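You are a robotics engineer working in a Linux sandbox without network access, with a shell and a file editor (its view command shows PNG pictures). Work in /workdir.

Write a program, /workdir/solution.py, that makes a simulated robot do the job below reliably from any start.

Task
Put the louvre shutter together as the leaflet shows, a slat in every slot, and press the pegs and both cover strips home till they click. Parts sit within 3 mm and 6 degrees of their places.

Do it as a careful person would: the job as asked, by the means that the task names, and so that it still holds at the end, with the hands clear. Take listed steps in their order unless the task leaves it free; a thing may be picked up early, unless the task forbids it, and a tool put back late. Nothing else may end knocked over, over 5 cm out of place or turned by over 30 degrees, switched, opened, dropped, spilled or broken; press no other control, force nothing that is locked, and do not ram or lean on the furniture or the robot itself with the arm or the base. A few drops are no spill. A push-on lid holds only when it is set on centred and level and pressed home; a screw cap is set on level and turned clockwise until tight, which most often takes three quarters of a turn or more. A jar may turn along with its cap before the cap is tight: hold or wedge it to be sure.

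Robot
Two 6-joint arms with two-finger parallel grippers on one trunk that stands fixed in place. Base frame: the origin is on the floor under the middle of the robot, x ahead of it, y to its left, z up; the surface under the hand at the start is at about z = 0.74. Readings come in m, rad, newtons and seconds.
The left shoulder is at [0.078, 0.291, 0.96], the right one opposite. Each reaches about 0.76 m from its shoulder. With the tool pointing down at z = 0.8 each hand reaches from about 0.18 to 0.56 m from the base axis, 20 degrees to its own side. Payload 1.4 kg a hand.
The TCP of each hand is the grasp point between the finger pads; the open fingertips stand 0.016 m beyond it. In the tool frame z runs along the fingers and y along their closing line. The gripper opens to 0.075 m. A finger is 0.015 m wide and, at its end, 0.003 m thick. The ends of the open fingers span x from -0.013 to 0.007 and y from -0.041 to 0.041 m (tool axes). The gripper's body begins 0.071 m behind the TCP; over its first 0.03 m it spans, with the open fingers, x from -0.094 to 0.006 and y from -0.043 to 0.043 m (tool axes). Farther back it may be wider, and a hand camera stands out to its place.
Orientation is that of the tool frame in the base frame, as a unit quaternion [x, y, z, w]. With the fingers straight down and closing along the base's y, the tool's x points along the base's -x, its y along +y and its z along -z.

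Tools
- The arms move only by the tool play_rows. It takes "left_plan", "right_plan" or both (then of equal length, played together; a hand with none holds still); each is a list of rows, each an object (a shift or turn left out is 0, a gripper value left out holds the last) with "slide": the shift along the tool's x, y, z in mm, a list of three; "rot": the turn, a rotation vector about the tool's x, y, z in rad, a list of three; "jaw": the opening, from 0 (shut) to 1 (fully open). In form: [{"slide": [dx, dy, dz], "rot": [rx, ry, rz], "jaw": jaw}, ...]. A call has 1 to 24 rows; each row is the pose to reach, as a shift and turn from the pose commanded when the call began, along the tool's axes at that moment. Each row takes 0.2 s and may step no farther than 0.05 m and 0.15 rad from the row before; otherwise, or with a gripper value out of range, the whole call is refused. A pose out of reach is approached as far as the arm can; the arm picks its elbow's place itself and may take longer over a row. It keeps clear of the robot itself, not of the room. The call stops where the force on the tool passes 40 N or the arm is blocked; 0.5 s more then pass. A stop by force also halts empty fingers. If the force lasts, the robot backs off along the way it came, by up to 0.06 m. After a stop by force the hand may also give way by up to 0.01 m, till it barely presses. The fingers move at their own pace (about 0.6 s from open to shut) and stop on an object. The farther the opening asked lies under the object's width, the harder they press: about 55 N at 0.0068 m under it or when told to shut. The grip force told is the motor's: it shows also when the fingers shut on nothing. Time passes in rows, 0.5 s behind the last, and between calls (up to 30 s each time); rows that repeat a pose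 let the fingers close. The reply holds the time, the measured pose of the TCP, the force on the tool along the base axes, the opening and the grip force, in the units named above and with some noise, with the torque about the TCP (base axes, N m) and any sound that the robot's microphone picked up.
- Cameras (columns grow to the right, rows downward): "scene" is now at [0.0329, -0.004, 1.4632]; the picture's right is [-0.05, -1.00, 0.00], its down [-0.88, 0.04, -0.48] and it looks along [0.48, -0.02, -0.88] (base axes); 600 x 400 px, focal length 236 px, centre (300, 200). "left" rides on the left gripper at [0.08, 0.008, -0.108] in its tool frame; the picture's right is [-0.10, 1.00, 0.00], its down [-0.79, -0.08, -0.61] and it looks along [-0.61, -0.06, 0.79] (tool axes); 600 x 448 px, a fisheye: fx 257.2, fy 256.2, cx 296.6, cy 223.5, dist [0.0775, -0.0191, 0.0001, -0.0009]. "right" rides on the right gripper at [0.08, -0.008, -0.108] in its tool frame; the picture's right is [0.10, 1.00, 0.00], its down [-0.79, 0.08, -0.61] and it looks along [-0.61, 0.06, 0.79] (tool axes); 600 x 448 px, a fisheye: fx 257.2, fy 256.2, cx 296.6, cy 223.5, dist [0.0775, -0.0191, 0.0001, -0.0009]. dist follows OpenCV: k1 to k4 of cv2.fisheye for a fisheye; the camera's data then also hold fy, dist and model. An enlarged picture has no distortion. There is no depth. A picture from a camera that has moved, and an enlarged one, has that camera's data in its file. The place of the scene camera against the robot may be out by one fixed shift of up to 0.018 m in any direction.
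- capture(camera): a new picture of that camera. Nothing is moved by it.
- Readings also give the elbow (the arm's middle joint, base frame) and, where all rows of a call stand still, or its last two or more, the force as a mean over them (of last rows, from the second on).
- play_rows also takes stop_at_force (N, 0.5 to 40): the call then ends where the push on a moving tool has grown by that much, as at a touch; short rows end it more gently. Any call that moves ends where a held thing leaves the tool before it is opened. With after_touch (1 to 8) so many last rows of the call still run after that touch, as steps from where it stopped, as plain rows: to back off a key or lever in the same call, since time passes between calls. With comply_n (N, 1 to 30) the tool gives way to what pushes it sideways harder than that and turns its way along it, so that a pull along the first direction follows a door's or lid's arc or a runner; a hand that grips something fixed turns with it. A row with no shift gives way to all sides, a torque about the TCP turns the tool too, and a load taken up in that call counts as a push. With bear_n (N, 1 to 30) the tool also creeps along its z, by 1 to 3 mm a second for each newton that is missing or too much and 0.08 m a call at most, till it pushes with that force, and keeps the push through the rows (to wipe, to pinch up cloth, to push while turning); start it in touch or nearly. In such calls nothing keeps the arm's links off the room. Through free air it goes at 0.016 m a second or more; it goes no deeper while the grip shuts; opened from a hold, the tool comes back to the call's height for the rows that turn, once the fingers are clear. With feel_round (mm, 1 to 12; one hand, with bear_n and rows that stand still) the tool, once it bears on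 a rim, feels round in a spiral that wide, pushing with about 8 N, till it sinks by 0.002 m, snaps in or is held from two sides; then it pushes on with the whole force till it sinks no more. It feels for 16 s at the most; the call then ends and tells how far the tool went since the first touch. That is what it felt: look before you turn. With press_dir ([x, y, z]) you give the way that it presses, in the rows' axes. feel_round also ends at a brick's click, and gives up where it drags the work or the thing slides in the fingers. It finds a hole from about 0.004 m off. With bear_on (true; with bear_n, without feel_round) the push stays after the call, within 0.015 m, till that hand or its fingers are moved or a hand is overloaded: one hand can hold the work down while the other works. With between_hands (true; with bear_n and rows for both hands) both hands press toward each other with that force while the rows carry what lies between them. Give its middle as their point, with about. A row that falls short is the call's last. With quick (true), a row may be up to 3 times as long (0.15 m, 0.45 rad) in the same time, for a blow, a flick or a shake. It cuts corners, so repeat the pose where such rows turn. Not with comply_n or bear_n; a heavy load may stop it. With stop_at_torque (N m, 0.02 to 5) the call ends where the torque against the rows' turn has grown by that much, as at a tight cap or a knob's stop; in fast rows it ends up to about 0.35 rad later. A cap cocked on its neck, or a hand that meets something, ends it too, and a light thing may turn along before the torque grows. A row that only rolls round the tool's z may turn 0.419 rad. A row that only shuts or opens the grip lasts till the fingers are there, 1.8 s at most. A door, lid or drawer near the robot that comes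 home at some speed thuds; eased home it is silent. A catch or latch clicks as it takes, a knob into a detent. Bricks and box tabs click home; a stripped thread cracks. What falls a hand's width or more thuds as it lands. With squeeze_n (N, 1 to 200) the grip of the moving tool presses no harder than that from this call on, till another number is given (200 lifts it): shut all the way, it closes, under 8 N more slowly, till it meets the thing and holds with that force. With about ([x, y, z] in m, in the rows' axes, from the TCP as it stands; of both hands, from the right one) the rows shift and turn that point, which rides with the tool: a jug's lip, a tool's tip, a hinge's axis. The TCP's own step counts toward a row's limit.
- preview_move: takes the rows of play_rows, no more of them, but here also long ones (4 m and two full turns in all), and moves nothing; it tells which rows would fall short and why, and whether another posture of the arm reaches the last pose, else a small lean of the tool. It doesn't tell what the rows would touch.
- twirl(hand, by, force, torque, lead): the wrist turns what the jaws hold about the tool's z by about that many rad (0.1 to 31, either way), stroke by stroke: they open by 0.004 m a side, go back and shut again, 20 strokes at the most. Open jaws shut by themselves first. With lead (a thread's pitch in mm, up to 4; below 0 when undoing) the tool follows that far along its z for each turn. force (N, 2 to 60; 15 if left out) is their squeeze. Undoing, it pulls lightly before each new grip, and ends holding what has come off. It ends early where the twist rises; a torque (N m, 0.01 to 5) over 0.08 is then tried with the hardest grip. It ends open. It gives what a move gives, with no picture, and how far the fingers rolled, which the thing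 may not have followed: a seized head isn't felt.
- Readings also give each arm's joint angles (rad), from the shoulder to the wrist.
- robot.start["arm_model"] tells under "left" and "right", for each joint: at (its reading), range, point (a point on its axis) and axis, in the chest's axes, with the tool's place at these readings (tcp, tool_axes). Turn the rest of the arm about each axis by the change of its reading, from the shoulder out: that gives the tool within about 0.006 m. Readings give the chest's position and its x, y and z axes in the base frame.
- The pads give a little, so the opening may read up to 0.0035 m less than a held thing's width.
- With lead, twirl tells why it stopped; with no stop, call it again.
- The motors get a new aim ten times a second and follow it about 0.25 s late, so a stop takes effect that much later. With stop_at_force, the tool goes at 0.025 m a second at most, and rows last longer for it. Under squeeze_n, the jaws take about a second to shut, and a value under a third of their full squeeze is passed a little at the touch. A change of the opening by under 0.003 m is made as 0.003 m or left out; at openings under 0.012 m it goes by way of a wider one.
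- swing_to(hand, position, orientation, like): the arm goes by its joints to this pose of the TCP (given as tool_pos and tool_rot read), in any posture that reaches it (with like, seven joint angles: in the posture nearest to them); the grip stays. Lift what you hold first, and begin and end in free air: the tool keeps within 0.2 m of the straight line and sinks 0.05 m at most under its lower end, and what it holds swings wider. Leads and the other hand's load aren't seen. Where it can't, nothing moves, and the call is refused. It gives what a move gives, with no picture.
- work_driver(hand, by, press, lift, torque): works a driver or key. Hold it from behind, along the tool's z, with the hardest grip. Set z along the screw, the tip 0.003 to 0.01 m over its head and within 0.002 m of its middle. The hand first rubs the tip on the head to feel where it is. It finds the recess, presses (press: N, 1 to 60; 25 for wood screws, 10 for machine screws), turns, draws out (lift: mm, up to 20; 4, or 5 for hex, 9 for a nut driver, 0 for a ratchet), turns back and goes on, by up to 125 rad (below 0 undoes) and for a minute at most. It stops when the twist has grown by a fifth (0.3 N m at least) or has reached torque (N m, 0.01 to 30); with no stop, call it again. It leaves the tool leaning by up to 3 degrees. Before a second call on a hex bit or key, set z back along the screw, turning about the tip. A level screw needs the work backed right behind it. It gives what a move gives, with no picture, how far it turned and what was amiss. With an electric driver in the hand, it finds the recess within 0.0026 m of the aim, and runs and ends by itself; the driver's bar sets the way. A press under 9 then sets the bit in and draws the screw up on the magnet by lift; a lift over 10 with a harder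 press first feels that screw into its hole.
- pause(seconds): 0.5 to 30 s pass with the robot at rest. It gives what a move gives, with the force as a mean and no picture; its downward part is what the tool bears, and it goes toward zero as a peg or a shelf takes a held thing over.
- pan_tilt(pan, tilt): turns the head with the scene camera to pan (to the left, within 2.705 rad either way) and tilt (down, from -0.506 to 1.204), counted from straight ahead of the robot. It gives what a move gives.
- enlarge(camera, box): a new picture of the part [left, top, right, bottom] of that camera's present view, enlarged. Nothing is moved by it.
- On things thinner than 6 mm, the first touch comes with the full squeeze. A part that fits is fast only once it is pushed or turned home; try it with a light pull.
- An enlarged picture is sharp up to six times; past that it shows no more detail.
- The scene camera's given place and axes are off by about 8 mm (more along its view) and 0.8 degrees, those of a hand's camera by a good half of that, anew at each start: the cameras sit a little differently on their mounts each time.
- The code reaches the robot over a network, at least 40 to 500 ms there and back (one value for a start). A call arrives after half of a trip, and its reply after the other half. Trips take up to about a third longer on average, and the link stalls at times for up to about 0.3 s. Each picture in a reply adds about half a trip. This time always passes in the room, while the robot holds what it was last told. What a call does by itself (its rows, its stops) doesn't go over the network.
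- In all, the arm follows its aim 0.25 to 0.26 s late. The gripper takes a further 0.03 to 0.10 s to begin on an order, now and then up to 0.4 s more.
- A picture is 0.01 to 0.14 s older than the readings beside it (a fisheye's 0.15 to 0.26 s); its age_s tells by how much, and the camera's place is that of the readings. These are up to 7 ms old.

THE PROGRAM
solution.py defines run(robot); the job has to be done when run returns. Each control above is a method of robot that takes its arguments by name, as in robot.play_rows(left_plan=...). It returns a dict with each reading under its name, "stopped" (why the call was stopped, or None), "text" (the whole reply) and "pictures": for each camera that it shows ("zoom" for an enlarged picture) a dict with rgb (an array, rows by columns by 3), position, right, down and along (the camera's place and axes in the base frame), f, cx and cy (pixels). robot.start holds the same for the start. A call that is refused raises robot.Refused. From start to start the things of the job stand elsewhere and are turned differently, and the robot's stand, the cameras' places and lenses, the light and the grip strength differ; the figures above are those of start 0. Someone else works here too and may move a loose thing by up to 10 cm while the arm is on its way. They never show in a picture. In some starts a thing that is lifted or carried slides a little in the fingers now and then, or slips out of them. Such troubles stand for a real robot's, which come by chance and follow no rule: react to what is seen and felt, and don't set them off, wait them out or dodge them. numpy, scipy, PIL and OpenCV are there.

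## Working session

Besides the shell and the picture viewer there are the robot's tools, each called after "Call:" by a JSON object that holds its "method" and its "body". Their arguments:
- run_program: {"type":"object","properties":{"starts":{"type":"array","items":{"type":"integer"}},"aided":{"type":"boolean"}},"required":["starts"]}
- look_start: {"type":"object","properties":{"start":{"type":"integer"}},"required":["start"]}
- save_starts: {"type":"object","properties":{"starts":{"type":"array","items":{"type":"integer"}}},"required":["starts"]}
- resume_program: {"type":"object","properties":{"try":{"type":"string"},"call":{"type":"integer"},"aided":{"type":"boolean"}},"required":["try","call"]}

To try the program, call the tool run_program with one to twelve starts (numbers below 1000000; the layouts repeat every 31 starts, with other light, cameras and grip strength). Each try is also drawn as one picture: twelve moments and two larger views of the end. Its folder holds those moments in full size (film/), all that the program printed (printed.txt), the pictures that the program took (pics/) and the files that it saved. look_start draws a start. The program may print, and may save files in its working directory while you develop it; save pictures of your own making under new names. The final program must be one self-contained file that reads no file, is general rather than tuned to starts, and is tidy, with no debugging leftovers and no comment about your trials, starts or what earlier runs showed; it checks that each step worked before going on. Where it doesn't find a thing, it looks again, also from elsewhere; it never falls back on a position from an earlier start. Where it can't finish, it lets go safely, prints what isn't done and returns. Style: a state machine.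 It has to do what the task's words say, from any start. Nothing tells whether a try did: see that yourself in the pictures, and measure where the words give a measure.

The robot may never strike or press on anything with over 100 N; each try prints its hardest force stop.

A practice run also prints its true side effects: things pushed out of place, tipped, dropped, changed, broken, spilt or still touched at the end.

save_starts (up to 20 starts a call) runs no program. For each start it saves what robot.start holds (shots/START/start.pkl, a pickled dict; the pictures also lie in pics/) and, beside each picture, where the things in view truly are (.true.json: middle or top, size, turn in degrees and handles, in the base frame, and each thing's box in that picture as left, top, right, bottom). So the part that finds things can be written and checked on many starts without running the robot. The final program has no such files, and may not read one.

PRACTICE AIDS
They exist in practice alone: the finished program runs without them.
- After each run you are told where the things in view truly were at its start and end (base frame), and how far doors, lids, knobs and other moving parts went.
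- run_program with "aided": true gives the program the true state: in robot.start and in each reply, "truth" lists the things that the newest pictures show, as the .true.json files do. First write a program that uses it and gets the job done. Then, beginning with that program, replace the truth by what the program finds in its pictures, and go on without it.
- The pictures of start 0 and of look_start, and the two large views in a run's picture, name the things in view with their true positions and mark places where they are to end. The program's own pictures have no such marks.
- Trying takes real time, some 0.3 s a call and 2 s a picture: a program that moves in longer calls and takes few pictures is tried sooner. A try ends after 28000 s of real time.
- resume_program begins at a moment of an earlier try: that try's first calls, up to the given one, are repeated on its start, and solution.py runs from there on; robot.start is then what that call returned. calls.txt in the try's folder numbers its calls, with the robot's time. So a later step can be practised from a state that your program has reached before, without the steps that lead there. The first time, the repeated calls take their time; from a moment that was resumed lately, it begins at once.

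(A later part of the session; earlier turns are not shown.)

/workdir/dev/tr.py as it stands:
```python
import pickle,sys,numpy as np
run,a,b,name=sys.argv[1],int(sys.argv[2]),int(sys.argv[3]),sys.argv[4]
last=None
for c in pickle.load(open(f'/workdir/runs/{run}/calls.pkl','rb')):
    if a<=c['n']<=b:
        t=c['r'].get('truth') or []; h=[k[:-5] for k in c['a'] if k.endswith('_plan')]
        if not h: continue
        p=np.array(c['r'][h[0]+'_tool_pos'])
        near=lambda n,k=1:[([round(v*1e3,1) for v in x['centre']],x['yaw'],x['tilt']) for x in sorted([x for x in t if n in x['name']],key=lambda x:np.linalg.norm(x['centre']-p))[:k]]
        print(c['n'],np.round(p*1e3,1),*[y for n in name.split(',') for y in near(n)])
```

```bash
cd /workdir; sed -n '/=== 73/,/=== 108/p' runs/036_start12/out.txt | cut -c1-170; python3 dev/tr.py 036_start12 69 108 "slotted stile,tenoned rail" 2>&1 | tail -30 | cut -c1-220
```

```text
=== 73 t=167.6 wall=403 seat 1 right rail insert 4.9 roll 0.0 taken [-20.   0.   8.] lean [0.48 0.  ]
75 r look rail:0.95/176/1.3
77 r look rail:0.94/172/0.3
78 r at grasp [ 2.4 -1.3  0.1  7.6  8.4 -4.2] F [ 0.6 -0.9 -0.9] w 47.6
82 r look held wider0.67>0.68 rail:0.67/131/0.6 stile:0.86/116/5.0
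brace inf [-54.5   5.   32. ]
85 r look rail:0.81/127/0.4 stile:0.90/126/2.2
85 r ready [ 0.  -3.1  0.1  0.  -0.8  0. ] F [ 0.6  1.6 -0.5] w 35.4
87 r look rail:0.84/119/0.1 stile:0.94/120/0.1
87 r ready [-0.   0.1 -0.   0.  -1.   0. ] F [ 0.8  1.6 -1.3] w 35.4
88 r slide 0.6 1 19.0 [ 0.2 -2.2  0.4  3.2  0.   1.9] F [ 0.4 -0.5  1.4] w 35.4
89 r slide 0.8 1 18.2 [ 0.1 -1.7  0.2  2.4  0.   0.5] F [1.  0.7 0.4] w 35.4
90 r look rail:0.86/88/0.0 stile:0.94/166/1.7
93 r look rail:0.58/121/0.2 stile:0.86/167/7.8
93 r ready [-0.1  2.   0.   0.  -1.   0. ] F [ 1.4  1.8 -0.6] w 35.4
95 r look rail:0.59/115/0.1 wider0.04>0.91 stile:0.91/168/8.4
95 r ready [-0.1  2.5  0.  -0.   0.1  0. ] F [ 2.5  1.4 -1.5] w 35.4
97 r look rail:0.62/119/0.0 wider0.04>0.91 stile:0.91/165/7.8
97 r ready [-0.1  2.7  0.  -0.   0.4  0. ] F [ 1.9  0.9 -1.4] w 35.4
99 r look rail:0.64/126/0.1 wider0.06>0.91 stile:0.91/165/7.7
99 r ready [-0.1  2.6  0.  -0.   0.4 -0. ] F [ 1.   1.5 -0.9] w 35.4
100 r look rail:0.91/91/0.1 stile:0.93/163/0.0
101 r slide 0.6 1 3.5 [ 0.4 -1.4  0.7  2.6 -0.  -0.3] F [-0.2 -1.7  2.6] w 35.4
102 r slide 0.6 1 0.1 [ 0.1 -1.6  0.3  1.9 -0.  -0. ] F [-0.5 -2.   2.3] w 35.4
104 r look rail:0.95/74/0.0 stile:0.93/201/1.2
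104 r square -0.6 1.5 F [-1.  -1.6  0.5] w 35.4
108 r look stile:0.91/246/0.6 rail:0.99/92/0.8
   seated rail -0.6 [-0.8 -0.2  0.   0.5  1.4  0.5]
   inspect rail -0.8 0.5 0 0 0
=== 108 t=217.6 wall=508 seat 2 right rail insert 2.2 roll 0.0 taken [-20.   0.   8.] lean [0.48 0.  ]
69 [397.  -20.3 764.7] ([421.0, -72.0, 756.0], 111.0, 0) ([563.0, -251.0, 756.0], 105.0, 0)
70 [398.7 -21.6 765.6] ([421.0, -72.0, 756.0], 111.0, 0) ([563.0, -251.0, 756.0], 105.0, 0)
71 [400.  -22.6 765.8] ([421.0, -72.0, 756.0], 111.0, 0) ([563.0, -251.0, 756.0], 105.0, 0)
72 [396.2 -14.8 799.9] ([421.0, -72.0, 756.0], 111.0, 0) ([563.0, -251.0, 756.0], 105.0, 0)
74 [ 400.7 -395.6  802.4] ([663.0, -354.0, 756.0], -5.0, 0) ([438.0, -396.0, 756.0], 90.0, 0)
76 [ 405.6 -395.5  783.7] ([663.0, -354.0, 756.0], -5.0, 0) ([438.0, -396.0, 756.0], 90.0, 0)
78 [ 419.6 -394.4  756.1] ([663.0, -354.0, 756.0], -5.0, 0) ([438.0, -396.0, 756.0], 90.0, 0)
79 [ 420.4 -394.3  756.2] ([663.0, -354.0, 756.0], -5.0, 0) ([438.0, -397.0, 756.0], 91.0, 0)
80 [ 419.9 -395.4  782.1] ([663.0, -354.0, 756.0], -5.0, 0) ([438.0, -398.0, 782.0], 91.0, 0)
81 [448.9  78.4 818.4] ([421.0, -72.0, 756.0], 111.0, 0) ([464.0, 93.0, 813.0], 112.0, 1)
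83 [463.8  81.2 769.2] ([421.0, -72.0, 756.0], 111.0, 0) ([479.0, 95.0, 765.0], 112.0, 1)
84 [456.8  81.2 762.3] ([421.0, -72.0, 756.0], 111.0, 0) ([474.0, 93.0, 757.0], 111.0, 1)
86 [456.   84.3 762. ] ([421.0, -72.0, 756.0], 111.0, 0) ([474.0, 96.0, 757.0], 111.0, 1)
88 [444.   79.5 760.6] ([420.0, -72.0, 756.0], 112.0, 0) ([462.0, 91.0, 756.0], 111.0, 1)
89 [443.   79.6 760.7] ([419.0, -72.0, 756.0], 112.0, 0) ([461.0, 91.0, 756.0], 111.0, 1)
91 [455.   82.7 760.8] ([425.0, -69.0, 756.0], 109.0, 0) ([471.0, 96.0, 756.0], 112.0, 1)
92 [452.4  84.3 761.4] ([426.0, -68.0, 756.0], 109.0, 0) ([470.0, 96.0, 757.0], 112.0, 1)
94 [464.8  87.2 761.5] ([432.0, -64.0, 756.0], 107.0, 0) ([482.0, 98.0, 757.0], 110.0, 1)
96 [478.4  89.3 762. ] ([438.0, -61.0, 756.0], 104.0, 0) ([497.0, 100.0, 757.0], 107.0, 1)
98 [493.1  89.8 762.1] ([445.0, -58.0, 756.0], 101.0, 0) ([511.0, 99.0, 757.0], 105.0, 1)
101 [477.5  84.2 760.6] ([445.0, -58.0, 756.0], 102.0, 0) ([497.0, 93.0, 756.0], 102.0, 0)
102 [474.1  83.4 760.6] ([444.0, -58.0, 756.0], 102.0, 0) ([493.0, 92.0, 756.0], 102.0, 0)
103 [474.6  83.4 760.5] ([444.0, -58.0, 756.0], 102.0, 0) ([493.0, 92.0, 756.0], 102.0, 0)
105 [475.7  82.6 761.1] ([444.0, -58.0, 756.0], 102.0, 0) ([493.0, 92.0, 756.0], 102.0, 0)
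106 [477.2  83.  763.3] ([444.0, -58.0, 756.0], 102.0, 0) ([493.0, 92.0, 756.0], 102.0, 0)
107 [460.4  80.7 794.2] ([444.0, -58.0, 756.0], 102.0, 0) ([493.0, 92.0, 756.0], 102.0, 0)
```

```bash
cd /workdir; sed -n '/=== 323/,/=== 411/p' runs/036_start1/out.txt | grep -v "slide" | cut -c1-200; sed -n '/=== 578/,$p' runs/036_start1/out.txt | cut -c1-330 | head -24
```

```text
=== 323 t=616.0 wall=1334 seat 10 left slat insert 1.3 roll 0.0 taken [ 0.5  0.  21. ] lean [0. 0.]
325 l look slat:0.60/176/0.7 slat:0.84/148/1.1 slat:0.87/176/0.7
327 l look slat:0.68/167/0.3
328 l at grasp [-0.   0.3  0.5 -4.   2.7 -1.6] F [-0.2 -0.1  1.1] w 19.8
331 FORCED DROP slat [429.3  32.7 862.1]
Setback: forced drop
DROP slat [428.8  32.2 862.9]
FALLEN slat False [(0.79, 0, [410.0, 48.0, 772.0], [0.2, -0.6, 0.7]), (0.76, 0, [410.0, 48.0, 774.0], [0.2, -0.6, 0.7]), (0.49, 0, [306.0, -145.0, 795.0], [-0.2, 0.6, 0.7]), (0.34, 0, [356.0, -130.0, 
334 SURVEY 78 s; missing ['slat'] wider0.89>0.91 stile:0.96/397/0.9 stile:0.92/354/0.3 rail:0.68/112/0.3 rail:0.99/115/0.0 peg holder:0.98/175/2.9 slat:0.85/176/0.4 slat:0.89/176/0.2 slat:0.80/173/0.1
343 SEARCH [409.7  48.  772. ]
FALLEN slat True [(0.81, 0, [409.0, 49.0, 775.0], [0.0, 1.0, 0.0]), (0.78, 0, [412.0, 41.0, 786.0], [0.0, -0.6, 0.8]), (0.74, 0, [410.0, 48.0, 772.0], [0.2, -0.6, 0.7]), (0.69, 0, [349.0, 33.0, 743.0]
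   missing [] astray [('slat', array([409.3,  49.3, 775. ]), array([ 0.  ,  1.  , -0.08]))]
=== 345 t=680.4 wall=1485 seat 10 right slat insert 2.4 roll 0.0 taken [-2.  15.8 -0. ] lean [ 0.25 -0.97]
349 r look wider0.50>0.61 slat:0.50/31/14.1
351 r look slat:0.73/48/1.3
352 r at grasp [-7.9  3.4 -9.2 -9.1 -7.4  2.8] F [-1.9 -1.7  4.9] w 42.3
354 r look slat:0.68/45/1.2
355 r at grasp [ -7.4   3.4  -8.  -14.5  -8.9  -0.3] F [-1.7 -1.2  3.7] w 42.3
357 r look wider0.47>0.61 slat:0.47/46/2.6
358 r at grasp [ -8.    4.  -10.  -15.2  -9.6  -0.2] F [-2.4 -1.8  5.7] w 42.3
Setback: the fingers do not get round the slat
FALLEN slat False [(0.77, 0, [390.0, 46.0, 802.0], [0.2, 0.6, 0.7]), (0.75, 0, [390.0, 44.0, 802.0], [0.2, 0.6, 0.7]), (0.47, 0, [308.0, -71.0, 790.0], [-0.2, 0.6, 0.7]), (0.47, 0, [310.0, -143.0, 785
362 SURVEY 79 s; missing ['slat'] wider0.72>0.76 stile:0.96/396/3.3 stile:0.97/336/3.1 rail:0.98/71/0.3 rail:0.99/114/0.2 peg holder:0.99/175/0.0 slat:0.86/176/0.1 slat:0.89/176/0.2 slat:0.81/173/0.1 
371 SEARCH [389.8  46.3 802. ]
FALLEN slat True [(0.8, 0, [405.0, 44.0, 791.0], [-0.2, 1.0, 0.0]), (0.8, 0, [414.0, 47.0, 743.0], [0.0, 1.0, 0.0]), (0.71, 0, [351.0, 27.0, 743.0], [0.0, 1.0, 0.0]), (0.61, 0, [390.0, 46.0, 802.0], [
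   missing [] astray [('slat', array([404.1,  46.3, 791.1]), array([-0.24,  0.97, -0.04]))]
=== 373 t=782.2 wall=1710 seat 10 right slat insert 2.5 roll 0.0 taken [-4.6 16.4 -0. ] lean [ 0.48 -0.88]
377 r look wider0.43>0.44 slat:0.43/49/4.1
Setback: the slat is not where it was expected
FALLEN slat False [(0.79, 0, [390.0, 46.0, 802.0], [0.2, 0.6, 0.7]), (0.75, 0, [390.0, 44.0, 802.0], [0.2, 0.6, 0.7]), (0.48, 0, [312.0, -145.0, 778.0], [0.0, 0.9, 0.4]), (0.46, 0, [316.0, -73.0, 770.
379 SURVEY 82 s; missing ['slat'] wider0.90>0.91 stile:0.95/397/0.2 stile:0.93/354/0.2 rail:0.72/114/0.3 rail:0.99/114/0.2 peg holder:0.99/175/0.0 slat:0.83/176/0.1 slat:0.89/176/0.1 slat:0.81/173/0.1
388 SEARCH [389.8  46.3 802. ]
FALLEN slat True [(0.79, 0, [414.0, 47.0, 743.0], [0.0, 1.0, 0.0]), (0.79, 0, [414.0, 54.0, 743.0], [0.0, 1.0, 0.0]), (0.71, 0, [351.0, 27.0, 743.0], [0.0, 1.0, 0.0]), (0.65, 0, [390.0, 46.0, 802.0], 
   missing [] astray [('slat', array([405.2,  49.2, 743. ]), array([ 0.,  1., -0.]))]
=== 390 t=867.9 wall=1900 seat 10 left slat insert 1.3 roll 0.0 taken [-0.5  0.  21. ] lean [0. 0.]
393 l look slat:0.84/112/0.8 slat:0.90/116/0.1 slat:0.86/171/0.5
395 l look slat:0.65/164/0.6
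396 l at grasp [-0.4 -0.8  0.   7.6  2.8  0. ] F [-2.2  0.7  1.5] w 20.1
401 l look held wider0.71>0.69 slat:0.71/93/0.5 stile:0.89/310/1.2 stile:0.70/115/0.4 rail:0.71/71/0.2 rail:0.98/79/0.2
403 l look slat:0.69/92/0.1 stile:0.92/157/2.5 stile:0.79/178/0.2 wider0.23>0.18 rail:0.23/30/0.0 rail:0.98/80/0.0 wider0.84>0.85
403 l ready [ 0.2  1.   0.   0.8 -0.3  0. ] F [-0.8  0.5  0.2] w 4.8
411 l look stile:0.95/133/0.7 stile:0.76/116/0.4 rail:0.00/0/0.0 rail:0.98/80/0.1 slat:0.82/119/0.2
   seated slat 0.7 [  0.3   0.2   0.6 -12.   -2.2   4.3]
   inspect slat 0.7 1.9 0 0 0
=== 411 t=935.2 wall=2017 seat 11 left slat insert 1.2 roll 0.0 taken [-0.5  0.  21. ] lean [0. 0.]
=== 578 t=1226.0 wall=2702 seat 15 left slat tamp 0.4 roll 0 taken [ 0.5  0.  32. ] lean [0. 0.]
580 l look stile:0.95/217/0.6 stile:0.78/239/0.1 rail:0.89/86/0.1 rail:0.96/81/0.0 wider0.58>0.57 slat:0.58/74/0.1
583 l tamped 1.5 0.1 [ 0.5 -0.3 -0.1  6.5  2.7 -8.9] F [-0.1  3.6  3.6] w 0.0
586 l look stile:0.95/193/0.5 stile:0.85/211/0.1 rail:0.83/87/0.1 rail:0.95/81/0.2 slat:0.80/111/0.2
   to go 0.9
MARGIN -8.0 False
Setback: no hand can bring a slat to its place
FALLEN slat False [(0.6, 0, [405.0, 45.0, 779.0], [0.2, 0.6, 0.7]), (0.51, 0, [314.0, 24.0, 778.0], [0.0, 0.9, 0.4]), (0.47, 0, [310.0, -145.0, 785.0], [-0.2, 0.9, 0.4]), (0.4, 0, [388.0, 17.0, 791.0], [0.0, 0.0, 1.0]), (0.33, 0, [358.0, -56.0, 787.0], [-0.2, -0.9, 0.4])]
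587 SURVEY 64 s; missing ['slat'] wider0.92>0.92 stile:0.96/339/0.4 stile:0.89/293/0.2 rail:0.83/89/0.0 rail:0.98/115/0.1 peg holder:0.99/175/0.0 strip:0.94/176/0.2 strip:0.89/176/0.0
596 SEARCH [404.8  45.4 779. ]
FALLEN slat True [(0.79, 0, [416.0, 53.0, 743.0], [0.0, 1.0, 0.0]), (0.58, 0, [455.0, 35.0, 787.0], [0.0, 1.0, 0.0]), (0.56, 0, [331.0, 35.0, 785.0], [-0.2, 1.0, 0.0]), (0.55, 0, [452.0, -32.0, 792.0], [0.2, 0.9, 0.4]), (0.47, 0, [389.0, 8.0, 777.0], [0.0, 1.0, 0.0])]
   missing [] astray [('slat', array([418.5,  53.3, 743. ]), array([ 0.,  1., -0.]))]
MARGIN -8.0 False
Setback: no hand can bring a slat to its place
FALLEN slat False [(0.61, 0, [396.0, 44.0, 796.0], [0.2, 0.6, 0.7]), (0.52, 0, [311.0, 23.0, 787.0], [0.0, 0.6, 0.8]), (0.46, 0, [309.0, -145.0, 788.0], [-0.2, 0.6, 0.7]), (0.39, 0, [388.0, 17.0, 791.0], [0.0, 0.0, 1.0]), (0.27, 0, [418.0, 53.0, 743.0], [0.0, 1.0, -0.0])]
599 SURVEY 64 s; missing ['slat'] wider0.92>0.92 stile:0.96/342/0.0 stile:0.89/294/0.1 rail:0.83/91/0.0 rail:0.99/115/0.1 peg holder:0.99/175/0.0 strip:0.93/176/0.1 strip:0.89/176/0.1
608 SEARCH [395.9  44.1 796. ]
FALLEN slat True [(0.79, 0, [415.0, 52.0, 743.0], [0.0, 1.0, 0.0]), (0.61, 0, [330.0, 33.0, 785.0], [-0.2, 1.0, 0.0]), (0.58, 0, [385.0, -6.0, 789.0], [0.0, 0.0, 1.0]), (0.57, 0, [457.0, -34.0, 781.0], [0.0, 0.9, 0.4]), (0.52, 0, [396.0, 44.0, 796.0], [0.2, 0.6, 0.7])]
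   missing [] astray [('slat', array([420.5,  53.6, 743. ]), array([ 0.,  1., -0.]))]
MARGIN -8.0 False
Setback: no hand can bring a slat to its place
FALLEN slat False [(0.6, 0, [396.0, 44.0, 796.0], [0.2, 0.6, 0.7]), (0.49, 0, [311.0, 23.0, 787.0], [0.0, 0.6, 0.8]), (0.48, 0, [310.0, -145.0, 785.0], [-0.2, 0.9, 0.4]), (0.42, 0, [359.0, -56.0, 785.0], [0.2, 1.0, 0.0]), (0.23, 0, [420.0, 54.0, 743.0], [0.0, 1.0, -0.0])]
611 SURVEY 65 s; missing ['slat'] wider0.92>0.92 stile:0.96/342/0.0 stile:0.89/294/0.1 rail:0.83/91/0.0 rail:0.99/115/0.1 peg holder:0.99/175/0.0 strip:0.95/176/0.1 strip:0.89/176/0.0
620 SEARCH [395.9  44.1 796. ]
```

```bash
cd /workdir; cat src/g_survey.py
```

```text
# ---------------------------------------------------------------- the survey

BAR_Z = TABLE + 16 * MM
ROUGH = on_plane(4 * MM, 0.03)
LIES = {'slat': [turn(y=pitch) @ turn(x=roll) for pitch in (0, 0.24, -0.24)
                 for roll in (np.pi / 2, 0.7, -0.7, 0, 1.15, -1.15)],
        'strip': [turn(y=pitch) @ turn(x=roll) for pitch in (0, 0.14, -0.14) for roll in (0, 0.65, -0.65)],
        'peg': [turn(y=pitch * np.pi / 2) for pitch in (1, -1, 0.75, -0.75)]}
SHADES = {'slat': (1.3, 3.0, 1.0), 'strip': (0.9, 1.7, 1.25), 'peg': (0.2, 0.9, 1.25)}  # against the bench: green from, to; least red


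class Survey:
    """Confirms the parts that are known and searches for the others, with the scene camera or with a hand's.

    Its `leads` are places where a fallen part may lie, for a hand's camera to look at.
    """

    def __init__(self, cell, hand=None):
        self.cell, self.kit, self.hand, self.leads = cell, cell.kit, hand, []
        self.range = (hand.tool()[:2, 3], 0.2) if hand else ((0.1, 0), 0.58)
        if hand:
            self.views = self.tiles = [cell.hand_view(hand)]
            cell.see_all(self.views[0], [part for part in self.kit.layout() if part.shape.pieces])
        else:
            overview = cell.scene_view()
            self.tiles = [cell.scene_view([(x, y, BAR_Z) for x in (0.2, 0.86) for y in span])
                          for span in ((-0.1, 0.52), (-0.64, -0.02))]
            self.views = self.tiles + [overview]
            self.confirm()
            self.find_stiles()
            self.confirm_joints()
        self.green = bench_colour(self.views)
        self.find_stiles()
        self.find_rails()
        self.find_holder()
        self.find_row(self.kit.rack, (0, 1, 0))
        self.find_row(self.kit.trestle, LIGHT_ON_DARK)
        for part in self.kit.missing():
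            if not part.bulky and not part.found:
                self.find_fallen(part)

    def bench(self):
        return Bench(self.views, [apply(T, block(part.shape.half)) for part, T in self.kit.layout().items()])

    def view_of(self, part):
        points = apply(part.world(), block(part.shape.half))
        return max(self.tiles, key=lambda view: view.shows(view.project(points)).mean())

    def close_view(self, part):
        points = apply(part.world(), block(part.shape.half + 15 * MM))
        if not self.hand:
            return self.cell.scene_view(points)
        return self.cell.hand_view(self.hand, points) if part.name == 'peg' else self.views[0]

    def see(self, part, least=0.5):
        """Looks for a part, or for a stand by the parts in it."""
        if part.shape.pieces:
            return self.cell.see(self.view_of(part), part, least)
        parts = self.kit.carried_by(part)
        if parts and np.mean([self.cell.fit(self.view_of(p), p).score for p in parts[::3] + parts[-1:]]) < least - 0.05:
            return False
        for p in parts:
            self.cell.see(self.view_of(p), p, least - 0.1)
        return True

    def confirm(self):
        """What has gone astray is searched for afresh; the frame counts as seen if most of its bars are."""
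        for part in self.kit.carried_by(None):
            if part.found and part.seat:
                view = self.cell.frame_view()
                self.kit.shove()
                self.cell.find_frame(view)
                seen = [self.cell.see(view, bar, widely=bar is part) for bar in self.kit.bars if bar.bearer() is part]
                part.found = seen[0] or seen.count(True) > seen.count(False)
            elif part.found:
                part.shoved(on_plane(2 * MM, 0.01))
                part.found = not part.astray and self.see(part)

    def confirm_joints(self):
        """Till the pegs are in, a bar that is not where it was put may have slipped in its joint or out of it."""
        kit, first = self.kit, self.kit.stiles[0]
        joints = [seat for seat in reversed(kit.frame_seats[1:]) if seat.part and seat.part.parent is first]
        if not joints or not first.found or any(seat.part for seat in kit.peg_seats):
            return
        view, free = self.cell.frame_view(), not any(hand.held for hand in self.cell.hands)
        for seat in joints:
            bar, believed = seat.part, Guess(first, seat.part.world(), SHOVED)
            if not self.cell.see(view, bar, widely=False):
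                bar.found = False
                merit, guess = self.likeliest(view, bar, self.in_seat(seat))
                bar.found = True
                bar.suppose(guess if merit > 0.55 else believed)
                self.cell.see(view, bar, widely=False)
                if free:
                    seat.done, seat.mends = False, 0
                if free and merit <= 0.55 and (bar in kit.stiles or not kit.frame_seats[-1].part):
                    seat.vacate()
                    kit.lose(bar)

    def rectangles(self, z, colour, half, count, **more):
        """Poses of likely tops of things at height z that are not part of a bar that is known."""
        known = [(T, part.shape.half) for part, T in self.kit.layout().items() if part in self.kit.bars]
        found = find_bars(top_view(self.views, z), colour, 2 * half[0], 2 * half[1], count, **more)
        return [flat(x, y, z, yaw) for _, x, y, yaw in found
                if all(box_distance(np.array([x, y, BAR_Z]), *box) > 0 for box in known)]

    def best_of(self, part, poses, least):
        """Puts a part at the pose that fits the picture best."""
        fits = []
        for T in poses:
            part.place(None, T, ROUGH)
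            fits.append((self.cell.fit(self.view_of(part), part).score, T))
            if fits[-1][0] > 0.85:
                break
        score, T = max(fits, key=lambda fit: fit[0], default=(0, part.world()))
        part.place(None, T, ROUGH)
        part.found = score > least and self.see(part, least)
        return part.found

    def end_notch(self, view, T, side):
        """How much more the top is marked at the last slot's notch than at the other end."""
        patch = np.array([(x, -side * y, 16) for x in np.linspace(-3, 3, 5) for y in (12, 14, 16)]) * MM
        marks = []
        for x in (SLOT_X[-1], -SLOT_X[-1]):
            notch, face = (sample(view.rgb[..., 1], view.project(apply(T, patch + (x, side * y, 0)))[None])
                           for y in (0, 20 * MM))
            marks.append(np.abs(notch / np.median(face) - 1).mean())
        return marks[0] - marks[1]

    def find_stiles(self):
        """The two stiles are mirror images; they differ in the end at which the last slot comes out."""
        missing = [stile for stile in self.kit.stiles if not stile.found]
        for T in self.rectangles(BAR_Z + 16 * MM, LIGHT_ON_DARK, missing[0].shape.half, 5) if missing else ():
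            probe, side = missing[0], 1 if missing[0] is self.kit.stiles[0] else -1
            fits = []
            for flip in (np.eye(4), HALF_TURN):
                probe.place(None, T @ shift(z=-16 * MM) @ flip, ROUGH)
                fits.append((self.cell.fit(self.view_of(probe), probe).score, probe.world()))
            if self.best_of(probe, [max(fits, key=lambda fit: fit[0])[1]], 0.55):
                view = self.close_view(probe)
                self.cell.see(view, probe)
                if self.end_notch(view, probe.world(), side) < 0:
                    probe.found = False
                    if len(missing) == 1 or not self.best_of(missing[1], [probe.world() @ HALF_TURN], 0.55):
                        continue
                missing = [stile for stile in missing if not stile.found]
            if not missing:
                break

    def find_rails(self):
        missing = [rail for rail in self.kit.rails if not rail.found]
        poses = self.rectangles(BAR_Z + 16 * MM, LIGHT_ON_DARK, (0.06, 0.018), 14) if missing else []
        for rail in missing:
            if self.best_of(rail, [T @ shift(z=-16 * MM) for T in poses], 0.6):
                poses = [T for T in poses if norm((T - rail.world())[:2, 3]) > 30 * MM]

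    def find_holder(self):
        """The holder is told from other blocks by the pegs that stand in it."""
        holder, pegs = self.kit.holder, self.kit.carried_by(self.kit.holder)
        if holder.found:
            return
        poses = self.rectangles(TABLE + 22 * MM, holder.shape.colour, holder.shape.half, 12)
        for T, flip in itertools.product(poses, (np.eye(4), HALF_TURN)[:1 + (0 < len(pegs) < 4)]):
            holder.place(None, T @ shift(z=-11 * MM) @ flip, ROUGH)
            holder.found = True
            if self.cell.fit(self.view_of(holder), holder).score > 0.45:
                view = self.close_view(holder)
                if self.cell.see(view, holder) and self.standing(view, pegs):
                    return
            holder.found = False

    def standing(self, view, pegs):
        return not pegs or np.mean([self.cell.fit(view, peg).score for peg in pegs]) > 0.4

    def find_row(self, stand, colour):
        """Finds a rack by the parts that lie side by side in it."""
        parts = self.kit.carried_by(stand)
        if stand.found or not parts:
            return
        offsets, half = np.array([part.T[1, 3] for part in parts]), parts[0].shape.half
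        top = parts[0].T[2, 3] + half[2]
        for side in (1, -1):
            for T in self.rectangles(TABLE + stand.shape.half[2] + top, colour, half, 3, row=side * offsets):
                stand.place(None, T @ shift(z=-top) @ turn(z=np.pi * (side < 0)), on_plane(2.5 * MM, 0.015))
                stand.found = True
                stand.found = self.see(stand)
                if stand.found:
                    return

    def in_seat(self, seat):
        """Guesses at a part that is some way into a seat."""
        sigma = on_plane(4 * MM, 0.04) if seat in self.kit.frame_seats else np.array([2.5, 2.5, 3.5, 20, 20, 20]) * MM
        return [Guess(seat.host, self.kit.seat_pose(seat) @ seat.outside(out) @ seat.turn, sigma)
                for out in np.arange(0, seat.depth - 5 * MM, 8 * MM)]

    def on_stand(self, part):
        """Guesses at a part that stands at a free place of its stand."""
        stand, places = self.kit.stocks[part.name]
        return [Guess(stand, stand.world() @ T, np.array([2, 2, 2, 30, 30, 30]) * MM) for T in places
                if all(norm((T - other.T)[:3, 3]) > 14 * MM for other in self.kit.carried_by(stand) if other.found)]

    def lying(self, part, T):
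        """Guesses at a part on the line of sight through a level pose: flat on the bench, or else on other things."""
        sight = T[:3, 3] - self.views[0].camera.world()[:3, 3]
        ways, guesses = np.outer(np.arange(70, -10, -1) * MM, sight / sight[2]), []
        for lie in LIES[part.name]:
            points = apply(T @ lie, part.shape.hull()) + ways[:, None]
            clear = above = points[..., 2].min(1) > TABLE - 0.5 * MM
            for other, U in self.kit.layout().items():
                half = np.maximum(other.shape.half - np.array([3, 3, 0]) * MM, 8 * MM * EY)
                clear = clear & (box_distance(points, U, half).min(1) > 0)
            stops, bench = clear[:-1] & ~clear[1:], above.sum() - 1
            if part.name != 'strip' and np.abs(lie[2, :2]).max() > 0.999:
                guesses.append(Guess(None, shift(*ways[bench]) @ T @ lie, on_plane(3 * MM, 0.08)))
                stops[bench:] = False
            guesses += [Guess(None, shift(*way) @ T @ lie, ANYHOW) for way in ways[:-1][stops]]
        return guesses

    def in_colour(self, fit):
        """The share of a fitted part's inside that has the colour of its kind."""
        half, (darkest, lightest, red) = fit.body.shape.half, SHADES[fit.body.name]
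        inside = apply(fit.start @ from_twist(fit.offset), fit.edges[:, 0] * np.where(half < half.max(), 0.45, 0.9))
        r, g, _ = (sample(fit.view.rgb, fit.view.lens(inside)[None])[0] / self.green).T
        return np.mean((darkest < g) & (g < lightest) & (r > red * g))

    def likeliest(self, view, part, guesses):
        """The guess that explains most edges of a picture which no known part explains, and its merit."""
        if view.known is None:
            outlines = [self.cell.outline(view, p).project(np.zeros(6))[:2] for p in self.kit.layout() if p.shape.pieces]
            view.known = [np.vstack(both) for both in zip(np.zeros((2, 0, 2)), *outlines)]
        merits = []
        for guess in guesses:
            part.suppose(guess)
            fit = self.cell.fit(view, part)
            pixels, normals, _ = fit.project(fit.offset)
            near = norm(pixels[:, None] - view.known[0]) < 2.2 * MM * view.focal[0] / norm(fit.start[:3, 3])
            new = (~(near & (normals @ view.known[1].T > 0.9)).any(1)).sum()
            merit = fit.score * min(1.3 * new, fit.count) / (fit.count + 8)
            if fit.count and guess.parent is None:
                merit *= min(0.2 + self.in_colour(fit), 1) - 0.08 * (guess.sigma is ANYHOW)
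            merits.append(merit)
        return max(zip(merits, guesses), key=lambda pair: pair[0], default=(0, None))

    def find_fallen(self, part):
        """Searches for a small part on its stand, in the next seat and wherever the pictures show its like."""
        long, wide, thin = np.sort(part.shape.half)[::-1]
        seat = next(seat for seat in self.kit.seats if seat.name == part.name and not seat.part)
        last, image = Guess(None, part.world(), ANYHOW), top_view(self.views, TABLE + 2 * thin)
        groups = [[last]] + [[guess] for guess in self.on_stand(part)] + [self.in_seat(seat)] * bool(seat.host.seat)
        for width in {'slat': (2 * wide, wide)}.get(part.name, (2 * wide,)):
            found = find_bars(image, part.shape.colour, 2 * long, width, 16, least=0.1, within=self.range)
            groups += [self.lying(part, flat(x, y, TABLE + 2 * thin, yaw)) for _, x, y, yaw in found]
        rough, fine = [], []
        for group in filter(None, groups):
            part.suppose(group[0])
            rough.append((*self.likeliest(self.view_of(part), part, group[:4]), group))
        for _, guess, group in sorted(rough, key=lambda entry: -entry[0])[:5]:
            part.suppose(guess)
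            view = self.close_view(part)
            fine.append((*self.likeliest(view, part, group), view))
        fine.sort(key=lambda entry: -entry[0])
        print('FALLEN', part.name, bool(self.hand), [(round(float(m), 2), getattr(g.parent, 'name', 0), mm(g.T[:3, 3]).round().tolist(), g.T[2, :3].round(1).tolist()) for m, g, _ in fine])  #dbg
        self.leads += [last.T[:3, 3]] + [guess.T[:3, 3] for merit, guess, _ in fine[2::-1] if merit > 0.4]
        merit, guess, view = fine[0]
        part.suppose(guess if merit > 0.4 else last)
        if merit > 0.6 and (self.hand or guess.parent) and self.cell.see(view, part):
            self.kit.recover(part, seat)
        else:
            self.kit.lose(part)
```

```bash
cd /workdir; for d in $(ls -d runs/02[5-9]_* runs/03*_*); do n=$(grep -c "^===" $d/out.txt); x=$(grep -B3 "^DROP\|left the tool\|not in the fingers" $d/out.txt | grep -v FORCED | grep "left the tool\|not in the fingers" | cut -c1-60 | tr '\n' '|'); l=$(grep "^===" $d/out.txt | tail -1 | cut -d' ' -f2,6); echo "$d moves=$n last=$l $x"; done 2>/dev/null | cut -c1-220
```

```text
runs/025_start6 moves=4 last=96 True 
runs/026_start19 moves=4 last=112 True 
runs/026_start6 moves=4 last=117 True 
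runs/026_start8 moves=2 last=38 True 
runs/027_start6 moves=0 last= 
runs/027_start8 moves=0 last= 
runs/028_start19 moves=2 last=35 True 
runs/028_start6 moves=2 last=39 True 
runs/028_start8 moves=5 last=180 True 
runs/029_start0 moves=22 last=703 17 [342] STOP stopped in row 5 (right hand): the held thing lef|[540] STOP stopped in row 5 (left hand): the held thing left|
runs/029_start19 moves=9 last=161 2 
runs/029_start3 moves=20 last=777 17 
runs/029_start6 moves=21 last=732 18 [716] STOP stopped in row 14 (left hand): the held thing lef|
runs/029_start7 moves=17 last=954 14 
runs/029_start8 moves=15 last=750 13 
runs/030_start3 moves=0 last= 
runs/030_start8 moves=0 last= 
runs/031_start3 moves=0 last= 
runs/032_start0 moves=12 last=656 3 [546] STOP stopped in row 5 (right hand): the held thing lef|
runs/032_start1 moves=20 last=620 17 
runs/032_start19 moves=20 last=666 18 
runs/032_start2 moves=19 last=710 11 
runs/032_start4 moves=22 last=604 17 
runs/032_start5 moves=20 last=568 18 
runs/032_start6 moves=19 last=635 16 [120] STOP stopped in row 4 (right hand): the held thing lef|
runs/032_start7 moves=20 last=605 18 
runs/033_start10 moves=5 last=111 2 [57] STOP stopped in row 4 (left hand): the held thing left |
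runs/033_start5 moves=16 last=482 15 
runs/033_start7 moves=20 last=705 18 
runs/033_start9 moves=19 last=673 15 
runs/034_start1 moves=21 last=583 18 
runs/034_start10 moves=25 last=746 18 
runs/034_start11 moves=22 last=643 18 
runs/034_start12 moves=27 last=715 18 
runs/034_start13 moves=24 last=663 18 [605] STOP stopped in row 13 (left hand): the held thing lef|
runs/034_start14 moves=25 last=605 18 
runs/034_start15 moves=27 last=665 18 
runs/034_start16 moves=24 last=664 18 [672] STOP stopped in row 6 (left hand): the held thing left|
runs/034_start17 moves=20 last=577 18 [41] STOP stopped in row 5 (left hand): the held thing left |
runs/034_start18 moves=6 last=106 2 
runs/034_start19 moves=20 last=575 18 
runs/034_start6 moves=23 last=742 18 [732] STOP stopped in row 5 (left hand): the held thing left|
runs/035_start0 moves=21 last=607 16 
runs/035_start10 moves=5 last=93 2 
runs/035_start11 moves=14 last=280 4 
runs/035_start12 moves=32 last=708 18 
runs/035_start13 moves=32 last=654 18 [36] STOP stopped in row 17 (right hand): the held thing lef|
runs/035_start14 moves=31 last=750 18 
runs/035_start15 moves=31 last=796 18 
runs/035_start16 moves=27 last=609 18 
runs/035_start18 moves=29 last=827 18 
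runs/035_start3 moves=28 last=670 18 
runs/035_start4 moves=64 last=1126 1 [27] STOP stopped in row 7 (right hand): the held thing left|[468] STOP stopped in row 5 (right hand): the held thing lef|[795] STOP stopped in row 3 (right hand): the held thing lef|
runs/035_start9 moves=28 last=638 18 
runs/036_start0 moves=24 last=637 18 
runs/036_start1 moves=21 last=578 15 
runs/036_start10 moves=32 last=868 17 
runs/036_start11 moves=16 last=469 7 
runs/036_start12 moves=6 last=108 2 
runs/036_start17 moves=25 last=642 18 
runs/036_start18 moves=5 last=130 3 [43] STOP stopped in row 6 (left hand): the held thing left |
runs/036_start19 moves=9 last=189 1 
runs/036_start2 moves=4 last=116 2 [26] STOP stopped in row 9 (right hand): the held thing left|
runs/036_start4 moves=27 last=591 18 
runs/036_start5 moves=25 last=670 15 
runs/036_start6 moves=22 last=694 18 
```

```bash
cd /workdir; cat dev/tr.py | head -20; cat dev/hooks.py | head -90
```

```text
import pickle,sys,numpy as np
run,a,b,name=sys.argv[1],int(sys.argv[2]),int(sys.argv[3]),sys.argv[4]
last=None
for c in pickle.load(open(f'/workdir/runs/{run}/calls.pkl','rb')):
    if a<=c['n']<=b:
        t=c['r'].get('truth') or []; h=[k[:-5] for k in c['a'] if k.endswith('_plan')]
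        if not h: continue
        p=np.array(c['r'][h[0]+'_tool_pos'])
        near=lambda n,k=1:[([round(v*1e3,1) for v in x['centre']],x['yaw'],x['tilt']) for x in sorted([x for x in t if n in x['name']],key=lambda x:np.linalg.norm(x['centre']-p))[:k]]
        print(c['n'],np.round(p*1e3,1),*[y for n in name.split(',') for y in near(n)])


# ======== dev hooks
import pickle, time
np.set_printoptions(precision=4, suppress=True, linewidth=170)
WALL=[0,0]; SEEN=[]; LOG=[]; CALLS=[]; NCALL=[0]
def _clean(r): return {k:v for k,v in r.items() if k not in('pictures','arm_model')}
_call=Cell.call
def call(self,control,**a):
    t0=time.time(); r=_call(self,control,**a); NCALL[0]+=1; WALL[0]+=time.time()-t0
    CALLS.append(dict(n=NCALL[0],wall=time.time()-t0,control=control,a=a,r=_clean(r),q={H.name:H.arm.q.copy() for H in self.hands}))
    if r.get('heard'): print(f"[{NCALL[0]}] SOUND",r.get('heard'))
    if r['stopped']: print(f"[{NCALL[0]}] STOP {r['stopped'][:150]}")
    if 'out of reach' in r['text']: print(f"[{NCALL[0]}] SHORT",[l[50:] for l in r['text'].splitlines() if 'out of reach' in l])
    return r
Cell.call=call
_picture=Cell.picture
def picture(self,camera,box=None):
    t0=time.time(); p=_picture(self,camera,box); NCALL[0]+=1; WALL[1]+=time.time()-t0
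    pickle.dump(dict(n=NCALL[0],tag=str(NCALL[0]),cam=camera,box=box,pic=p,r=CALLS[-1]['r'] if CALLS else None),_LOG); _LOG.flush(); return p
Cell.picture=picture
def dump():
    print('wall calls/pics',np.round(WALL),'cpu',round(time.process_time()))
    pickle.dump(CALLS,open('calls.pkl','wb'))
import sys,types,builtins,traceback
_OUT=open('out.txt','w',buffering=1); _LOG=open('logs.pkl','wb')
def print(*a,**k): builtins.print(*a,**k,file=_OUT)
def _alias():
    m=types.ModuleType('<run_path>'); m.__dict__.update(globals()); sys.modules['<run_path>']=m
def say(h,*tag):
    print(NCALL[0],h.name[0],*tag,'F',np.round(h.force,1),'w',round(h.width*1e3,1))
def mm(v): return np.round(np.asarray(v)*1e3,1)
def save_state(j):
    _alias(); c=j.cell; r=c.robot; c.robot=None; o,sc=c.overview,j.scene; c.overview=j.scene=None
    pickle.dump((j,NCALL[0]),open(f'state_{NCALL[0]}.pkl','wb')); c.robot=r; c.overview=o; j.scene=sc
_choose=Job.choose
def choose(self):
    n=sum(s.done for s in self.kit.seats)
    if n>=UNTIL or time.time()-T0>BUDGET: return None
    seat=next((s for s in self.kit.seats if not s.done),None)
    if seat and not seat.part: save_state(self)
    return _choose(self)
Job.choose=choose
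_begin=Job.begin
def begin(self):
    m=self.move
    if m:
        g=m.grasp; extra=('roll',g.roll,'taken',mm(g.taken[:3,3]),'lean',np.round(g.taken[:2,2],2)) if g else ('held',)
        what='mend' if m.part.seat and m.skill=='insert' else m.skill+'!'*(m.skill=='lay' and not m.seat)
        print(f'=== {NCALL[0]} t={CALLS[-1]["r"]["time"] if CALLS else 0} wall={time.time()-T0:.0f} seat',self.kit.seats.index(self.seat or self.kit.seats[0]),m.hand.name,m.part.name,what,round(m.cost,1),*extra)
    return _begin(self)
Job.begin=begin
T0=time.time()
def run(robot):
    try:
        if RESUME:
            _alias(); j,NCALL[0]=pickle.load(open(RESUME,'rb')); j.cell.robot=robot; j.cell.scene_view(); j.run(j.choose)
        else:
            j=Job(robot); j.run(j.clear_view)
        print('END',[int(s.done) for s in j.kit.seats])
    except Exception: print(traceback.format_exc())
    dump()

def on_drop(j,hand,part):
    print('DROP',part.name,mm(part.world()[:3,3]))
_survey=Job.survey
def survey(j):
    if j.worker:
        _alias(); c=j.cell; r=c.robot; c.robot=None; o,sc=c.overview,j.scene; c.overview=j.scene=None
        pickle.dump((j,NCALL[0]),open(f'survey_{NCALL[0]}.pkl','wb')); c.robot=r; c.overview=o; j.scene=sc
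    t0=time.time(); n=NCALL[0]; SEEN.clear(); s=_survey(j); print(n,'SURVEY',round(time.time()-t0),'s; missing',[p.name for p in j.kit.missing()],*SEEN[:30]); return s
Job.survey=survey
_search=Job.search
def search(j):
    print(NCALL[0],'SEARCH',mm(j.lookouts[-1])); s=_search(j); print('   missing',[p.name for p in j.kit.missing()],'astray',[(p.name,mm(p.world()[:3,3]),p.world()[2,:3].round(2)) for p in j.kit.pieces if p.astray]); return s
Job.search=search
_travel=Worker.travel
def travel(w,hand,goal,jaw=None):
    seat=next((s for s in w.kit.seats if not s.done),None); n=w.kit.seats.index(seat) if seat else -1
    if hand.held and n in PLAN and hand.held.name==seat.name and not hand.held.seat:
        u=PLAN.pop(n); stops=w.planner.route(hand,goal); q=np.vstack([np.linspace(a,b,12) for a,b in zip([hand.arm.q]+stops,stops)])
        P=np.array([hand.arm.pose_at(a)[:2,3] for a in q]); d=np.r_[0,np.cumsum(norm(np.diff(P,axis=0)))]; k=min(int(np.searchsorted(d,u*d[-1])),len(q)-1)
        hand.go(stops[:k//12]+[q[k]]); print(NCALL[0],'FORCED DROP',hand.held.name,mm(hand.held.world()[:3,3]))
        hand.grip(hand.span()+12*MM); hand.grip(SHUT); raise Setback('forced drop')
    return _travel(w,hand,goal,jaw)
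Worker.travel=travel
PLAN={}
_init=Job.__init__
def init(j,robot):
    _init(j,robot); sig=np.r_[robot.start['left_tool_pos'],robot.start['right_tool_pos']]
```

```bash
cd /workdir; for d in $(ls -d runs/029_* runs/03*_*); do awk -v d=$d '/^===/{m=$0} /left the tool/{print d, $1, substr(m,1,75)}' $d/out.txt; done; cat src/e_hand.py
```

```text
runs/029_start0 [342] === 333 t=557.9 wall=1629 seat 7 right peg True 0.8 roll 0 held [ 0.5  0.  
runs/029_start0 [540] === 532 t=841.5 wall=2039 seat 12 left slat True 1.1 roll 0.0 held [ 0.5  0
runs/029_start6 [716] === 705 t=1102.4 wall=2363 seat 17 left strip True 1.9 roll 0 held [-3.   0
runs/032_start0 [546] === 538 t=865.0 wall=2338 seat 3 right stile True 2.3 roll 0.0 held [-30.  
runs/032_start6 [120] === 111 t=240.8 wall=730 seat 3 right stile True 2.4 roll 0.0 held [-30.   
runs/033_start10 [57] === 48 t=128.3 wall=255 seat 1 left rail True 2.6 roll 0.0 held [-40.   0. 
runs/034_start13 [605] === 597 t=1029.7 wall=2306 seat 16 left slat insert 1.0 roll 0.0 taken [ 0.
runs/034_start16 [672] === 664 t=1193.1 wall=2662 seat 18 left strip insert 2.3 roll 0 taken [66.4
runs/034_start17 [41] === 33 t=107.0 wall=333 seat 1 left rail insert 2.7 roll 0.0 taken [20. -0.
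runs/034_start6 [732] === 724 t=1272.7 wall=2988 seat 18 left strip insert 1.6 roll 0 taken [63. 
runs/035_start13 [36] === 27 t=97.1 wall=388 seat 0 right rail lay! 2.5 roll 0.0 taken [-20.   0.
runs/035_start4 [27] === 18 t=56.8 wall=148 seat 0 right stile lay! 3.7 roll 0.0 taken [-30.   0
runs/035_start4 [468] === 458 t=851.3 wall=1589 seat 1 right rail lay! 3.2 roll 0.0 taken [-40.  
runs/035_start4 [795] === 787 t=1420.3 wall=2414 seat 1 right rail lay! 3.2 roll 0.0 taken [-40. 
runs/035_start4 [852] === 844 t=1524.5 wall=2557 seat 1 right rail lay! 3.2 roll 0.0 taken [-40. 
runs/036_start18 [43] === 34 t=123.4 wall=431 seat 1 left rail insert 1.8 roll 0.0 taken [-20.   
runs/036_start2 [26] === 18 t=55.5 wall=242 seat 0 right rail lay! 2.6 roll 0.0 taken [-20.   0.


# ---------------------------------------------------------------- the hands

def tool_down(yaw, position, pitch=0.0):
    """Fingers down, the camera toward the robot at yaw 0; a pitch above 0 lifts the camera."""
    return flat(*position, yaw) @ DOWN @ turn(y=pitch)


class Hand:
    """An arm with its gripper and camera; it takes true poses and works against its joints' friction."""
    FINGERS, PALM, LINKS = {s: finger_shape(s) for s in (-1, 1)}, palm_shape(), link_shapes()
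    FRICTION = np.array([4.9, 7.5, 2.6, 3.5, 4.0, 3.1]) * MM
    FLEX = np.array([0.216, 0.054, 0.012, 0.025, 0.127, 0.07])
    BACKLASH = np.array([2.1, 0, 0, 0, 0, 0]) * MM
    LEARNING = np.array([0.15, 0.15, 0.12, 0.15, 0.3, 0.3])
    MOST_YIELD, MOST_SWING = 0.18, 0.12

    def __init__(self, cell, name):
        self.cell, self.name, self.side = cell, name, SIDE[name]
        start = cell.robot.start
        self.aim = self.motors = self.motors_of(start)
        self.arm = ArmModel(cell.belief, self.side, self.aim)
        self.mount = inv(forward(self.side, self.aim)) @ camera_pose(start['pictures'][name])
        self.camera = Body(cell.belief, self.mount, np.array([5, 5, 5, 8, 8, 8]) * MM, self.arm)
        self.view = View(start['pictures'][name], self.camera)
        self.lag, self.drag, self.backlash = np.zeros((3, 6))
        self.calibrated, self.adrift, self.lessons = False, False, 0
        self.held = self.way_out = None
        self.rest = inverse(self.side, tool_down(0, (0.19, 0.3 * self.side, 1.0), -0.15))
        self.rest[0] = 0.0 if name == 'left' else -1.0
        self.read(start)

    def motors_of(self, reply):
        """The joint readings, refined by the finer reading of the tool's place."""
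        q = np.delete(reply[self.name + '_joint angles'], 2)
        links = chain(self.side, q)
        J = joint_twists(self.side, links, links[-1][:3, 3])[:3]
        return q + J.T @ np.linalg.solve(J @ J.T + 0.01 * np.eye(3), reply[self.name + '_tool_pos'] - links[-1][:3, 3])

    def sense(self, motors):
        """The links stay behind their motors by backlash, and by flex under the motors' torque."""
        self.backlash = np.clip(self.backlash + 0.8 * (motors - self.motors), -self.BACKLASH, self.BACKLASH)
        self.motors = motors
        self.arm.read(motors - self.FLEX * (self.aim - motors) - self.backlash)

    def read(self, reply):
        self.sense(self.motors_of(reply))
        self.width, self.force = reply[self.name + '_grip_width'], np.array(reply[self.name + '_force'])

    def tool(self):
        return self.arm.world()

    def span(self):
        """How thick the held part is between the pads."""
        return 2 * self.held.shape.half[np.abs(self.held.T[1, :3]).argmax()]

    def holds(self):
        return -3.5 * MM < self.width - self.span() < 2 * MM

    def doubt_grip(self, sigma):
        """Allows for the held part having moved between the pads."""
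        self.held.doubt(sigma, squared(inv(self.held.T) @ shift(z=8 * MM)))

    def solids(self):
        """Shapes and poses of everything on this arm that can hide something."""
        T, pad = self.tool(), (self.span() if self.held else self.width) / 2
        return ([(shape, T @ shift(y=s * pad)) for s, shape in self.FINGERS.items()]
                + [(self.PALM, T)] + [(shape, self.arm.links[i]) for i, shape in self.LINKS.items()])

    def spheres(self, T, q, opening):
        """Centres (N, spheres, 3) and radii of spheres round the hand and the arm, for N poses."""
        local = SPHERES[:, :3] + np.multiply.outer(np.broadcast_to(opening, len(T)), np.outer(SPHERES[:, 4], EY) / 2)
        hand = local @ T[:, :3, :3].transpose(0, 2, 1) + T[:, None, :3, 3]
        q = q + self.arm.bias(self.arm.load)
        out = np.stack([np.cos(q[:, 0]), -self.side * np.sin(q[:, 0]), 0 * q[:, 0]], -1)
        upper, fore = (out * np.sin(a)[:, None] + EZ * np.cos(a)[:, None]
                       for a in (q[:, 1], q[:, 1] + q[:, 2] - FOREARM_BEND))
        elbow = arm_base(self.side) + 0.02 * out + UPPER_ARM * upper
        arm = np.stack([elbow - 0.09 * upper] + [elbow + FOREARM * fore * k / 3 for k in range(4)], 1)
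        return np.concatenate([hand, apply(self.arm.seat(), arm)], 1), np.r_[SPHERES[:, 3], [0.062] * 5]

    def bulk(self, T=None):
        """Centres and radii of spheres that the other arm has to keep out of, now or at another pose."""
        T = self.tool() if T is None else T
        centres, radii = self.spheres(T[None], self.arm.rough_joints(T[None]), self.width)
        load = apply(T @ self.held.T, self.held.shape.hull()) if self.held else np.zeros((0, 3))
        return np.vstack([centres[0], load]), np.r_[radii + self.cell.arms_apart, [15 * MM] * len(load)]

    def would_see(self, T, points):
        """The share of some points that the camera has in view, above the gripper, at tool poses (..., 4, 4)."""
        cameras = T @ self.mount
        pixels = self.view.lens((points - cameras[..., None, :3, 3]) @ cameras[..., :3, :3])
        return (self.view.shows(pixels, 30) & (pixels[..., 1] < 0.68 * self.view.size[1])).mean(-1)

    def play(self, aims, jaw=None, step=35 * MM, hold=1, **options):
        """Runs the motors' aim through joint angles; tells whether it got through unstopped."""
        path = []
        for a, b in zip([self.aim] + list(aims), aims):
            for count in itertools.count(1):
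                part = [a + (b - a) * i / count for i in range(count + 1)]
                poses = [forward(self.side, q) for q in part]
                moves = np.array([twist(A, B) for A, B in zip(poses, poses[1:])])
                if (norm(moves[:, :3]).max() <= step and norm(moves[:, 3:]).max() <= min(0.14, 8 * step)
                        and np.abs(b - a).max() <= count * self.MOST_SWING):
                    break
            path += part[1:]
        jaw_row = 2 * len(path) // 3
        path += path[-1:] * hold
        for first in range(0, len(path), 24):
            part, origin = path[first:first + 24], forward(self.side, self.aim)
            moves = [twist(origin, forward(self.side, q)) for q in part]
            rows = [{'slide': (d[:3] / MM).tolist(), 'rot': d[3:].tolist()} for d in moves]
            if jaw is not None and first <= jaw_row < first + 24:
                rows[jaw_row - first]['jaw'] = float(np.clip(jaw / OPENING, 0, 1))
            reply = self.cell.call('play_rows', **{self.name + '_plan': rows}, **options)
            ended = bool(reply['stopped']) or 'out of reach' in reply['text']
            self.aim = self.aim_shown(reply) if ended else part[-1]
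            self.adrift |= ended
            for hand in self.cell.hands:
                hand.read(reply)
            if ended:
                return False
        return True

    def aim_shown(self, reply):
        """Where the motors aim after a call that ended early, by their readings and the force they bear."""
        motors, force = self.motors_of(reply), np.array(reply[self.name + '_force'])
        return motors + self.lag + (self.give(-force) if norm(force) > 4 else self.give(self.weight() * EZ))

    def weight(self):
        return self.held.weight if self.held else 0.0

    def give(self, force):
        """How far the soft joints yield to a force on the tool."""
        return force @ joint_twists(self.side, self.arm.links, self.tool()[:3, 3])[:3] / STIFFNESS * (1 + self.FLEX)

    def drive(self, goals, force=0 * EZ, **how):
        """Goes through joint readings, aiming ahead for friction and load, and beyond for a push."""
        if self.adrift and norm(self.force) < 4:
            self.aim = self.arm.q + self.lag + self.give(self.weight() * EZ) + self.FRICTION * self.drag
            self.adrift, self.lessons = False, 0
        give, aims = self.give(force + self.weight() * EZ), []
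        give *= self.MOST_YIELD / max(np.abs(give).max(), self.MOST_YIELD)
        for goal, last in zip(goals, [self.arm.q] + goals):
            self.drag = np.clip(self.drag + (goal - last) / 0.001, -1, 1)
            aims.append(goal + self.lag + give + self.FRICTION * self.drag)
        return self.play(aims, **how)

    def go(self, goals, free=True, **how):
        """Goes through joint readings; in free air, it learns how far the joints stay behind."""
        if not self.drive(goals, **how):
            raise Setback(f'the {self.name} hand was stopped on its way')
        if free:
            behind = (goals[-1] - self.arm.q) * (np.abs(self.drag) > 0.9)
            self.lessons += 1
            self.lag = np.clip(self.lag + np.maximum(self.LEARNING, 1 / self.lessons) * behind, -0.05, 0.05)
            self.adrift |= np.abs(behind).max() > 0.06

    def straight(self, poses, pace):
        """Joint readings along straight lines through some poses."""
        goals = []
        for A, B in zip([self.tool()] + list(poses), poses):
            d = twist(A, B)
            count = int(np.ceil(max(norm(d[:3]) / pace, norm(d[3:]) / 0.1, 1)))
            goals += [self.arm.joints_for(between(A, B, (i + 1) / count)) for i in range(count)]
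        return goals

    def line(self, *poses, pace=10 * MM, **how):
        self.go(self.straight(poses, pace), step=pace + 6 * MM, **how)

    def push(self, T, force):
        """Aims so far beyond a pose that the soft joints push with that force when held there."""
        return self.drive([self.arm.joints_for(T)], force, step=8 * MM)

    def relax(self):
        """Takes the push off."""
        self.drag = np.zeros(6)
        self.drive([self.arm.q], step=15 * MM)

    def grip(self, opening):
        return self.play([self.aim], jaw=opening, hold=2)
```

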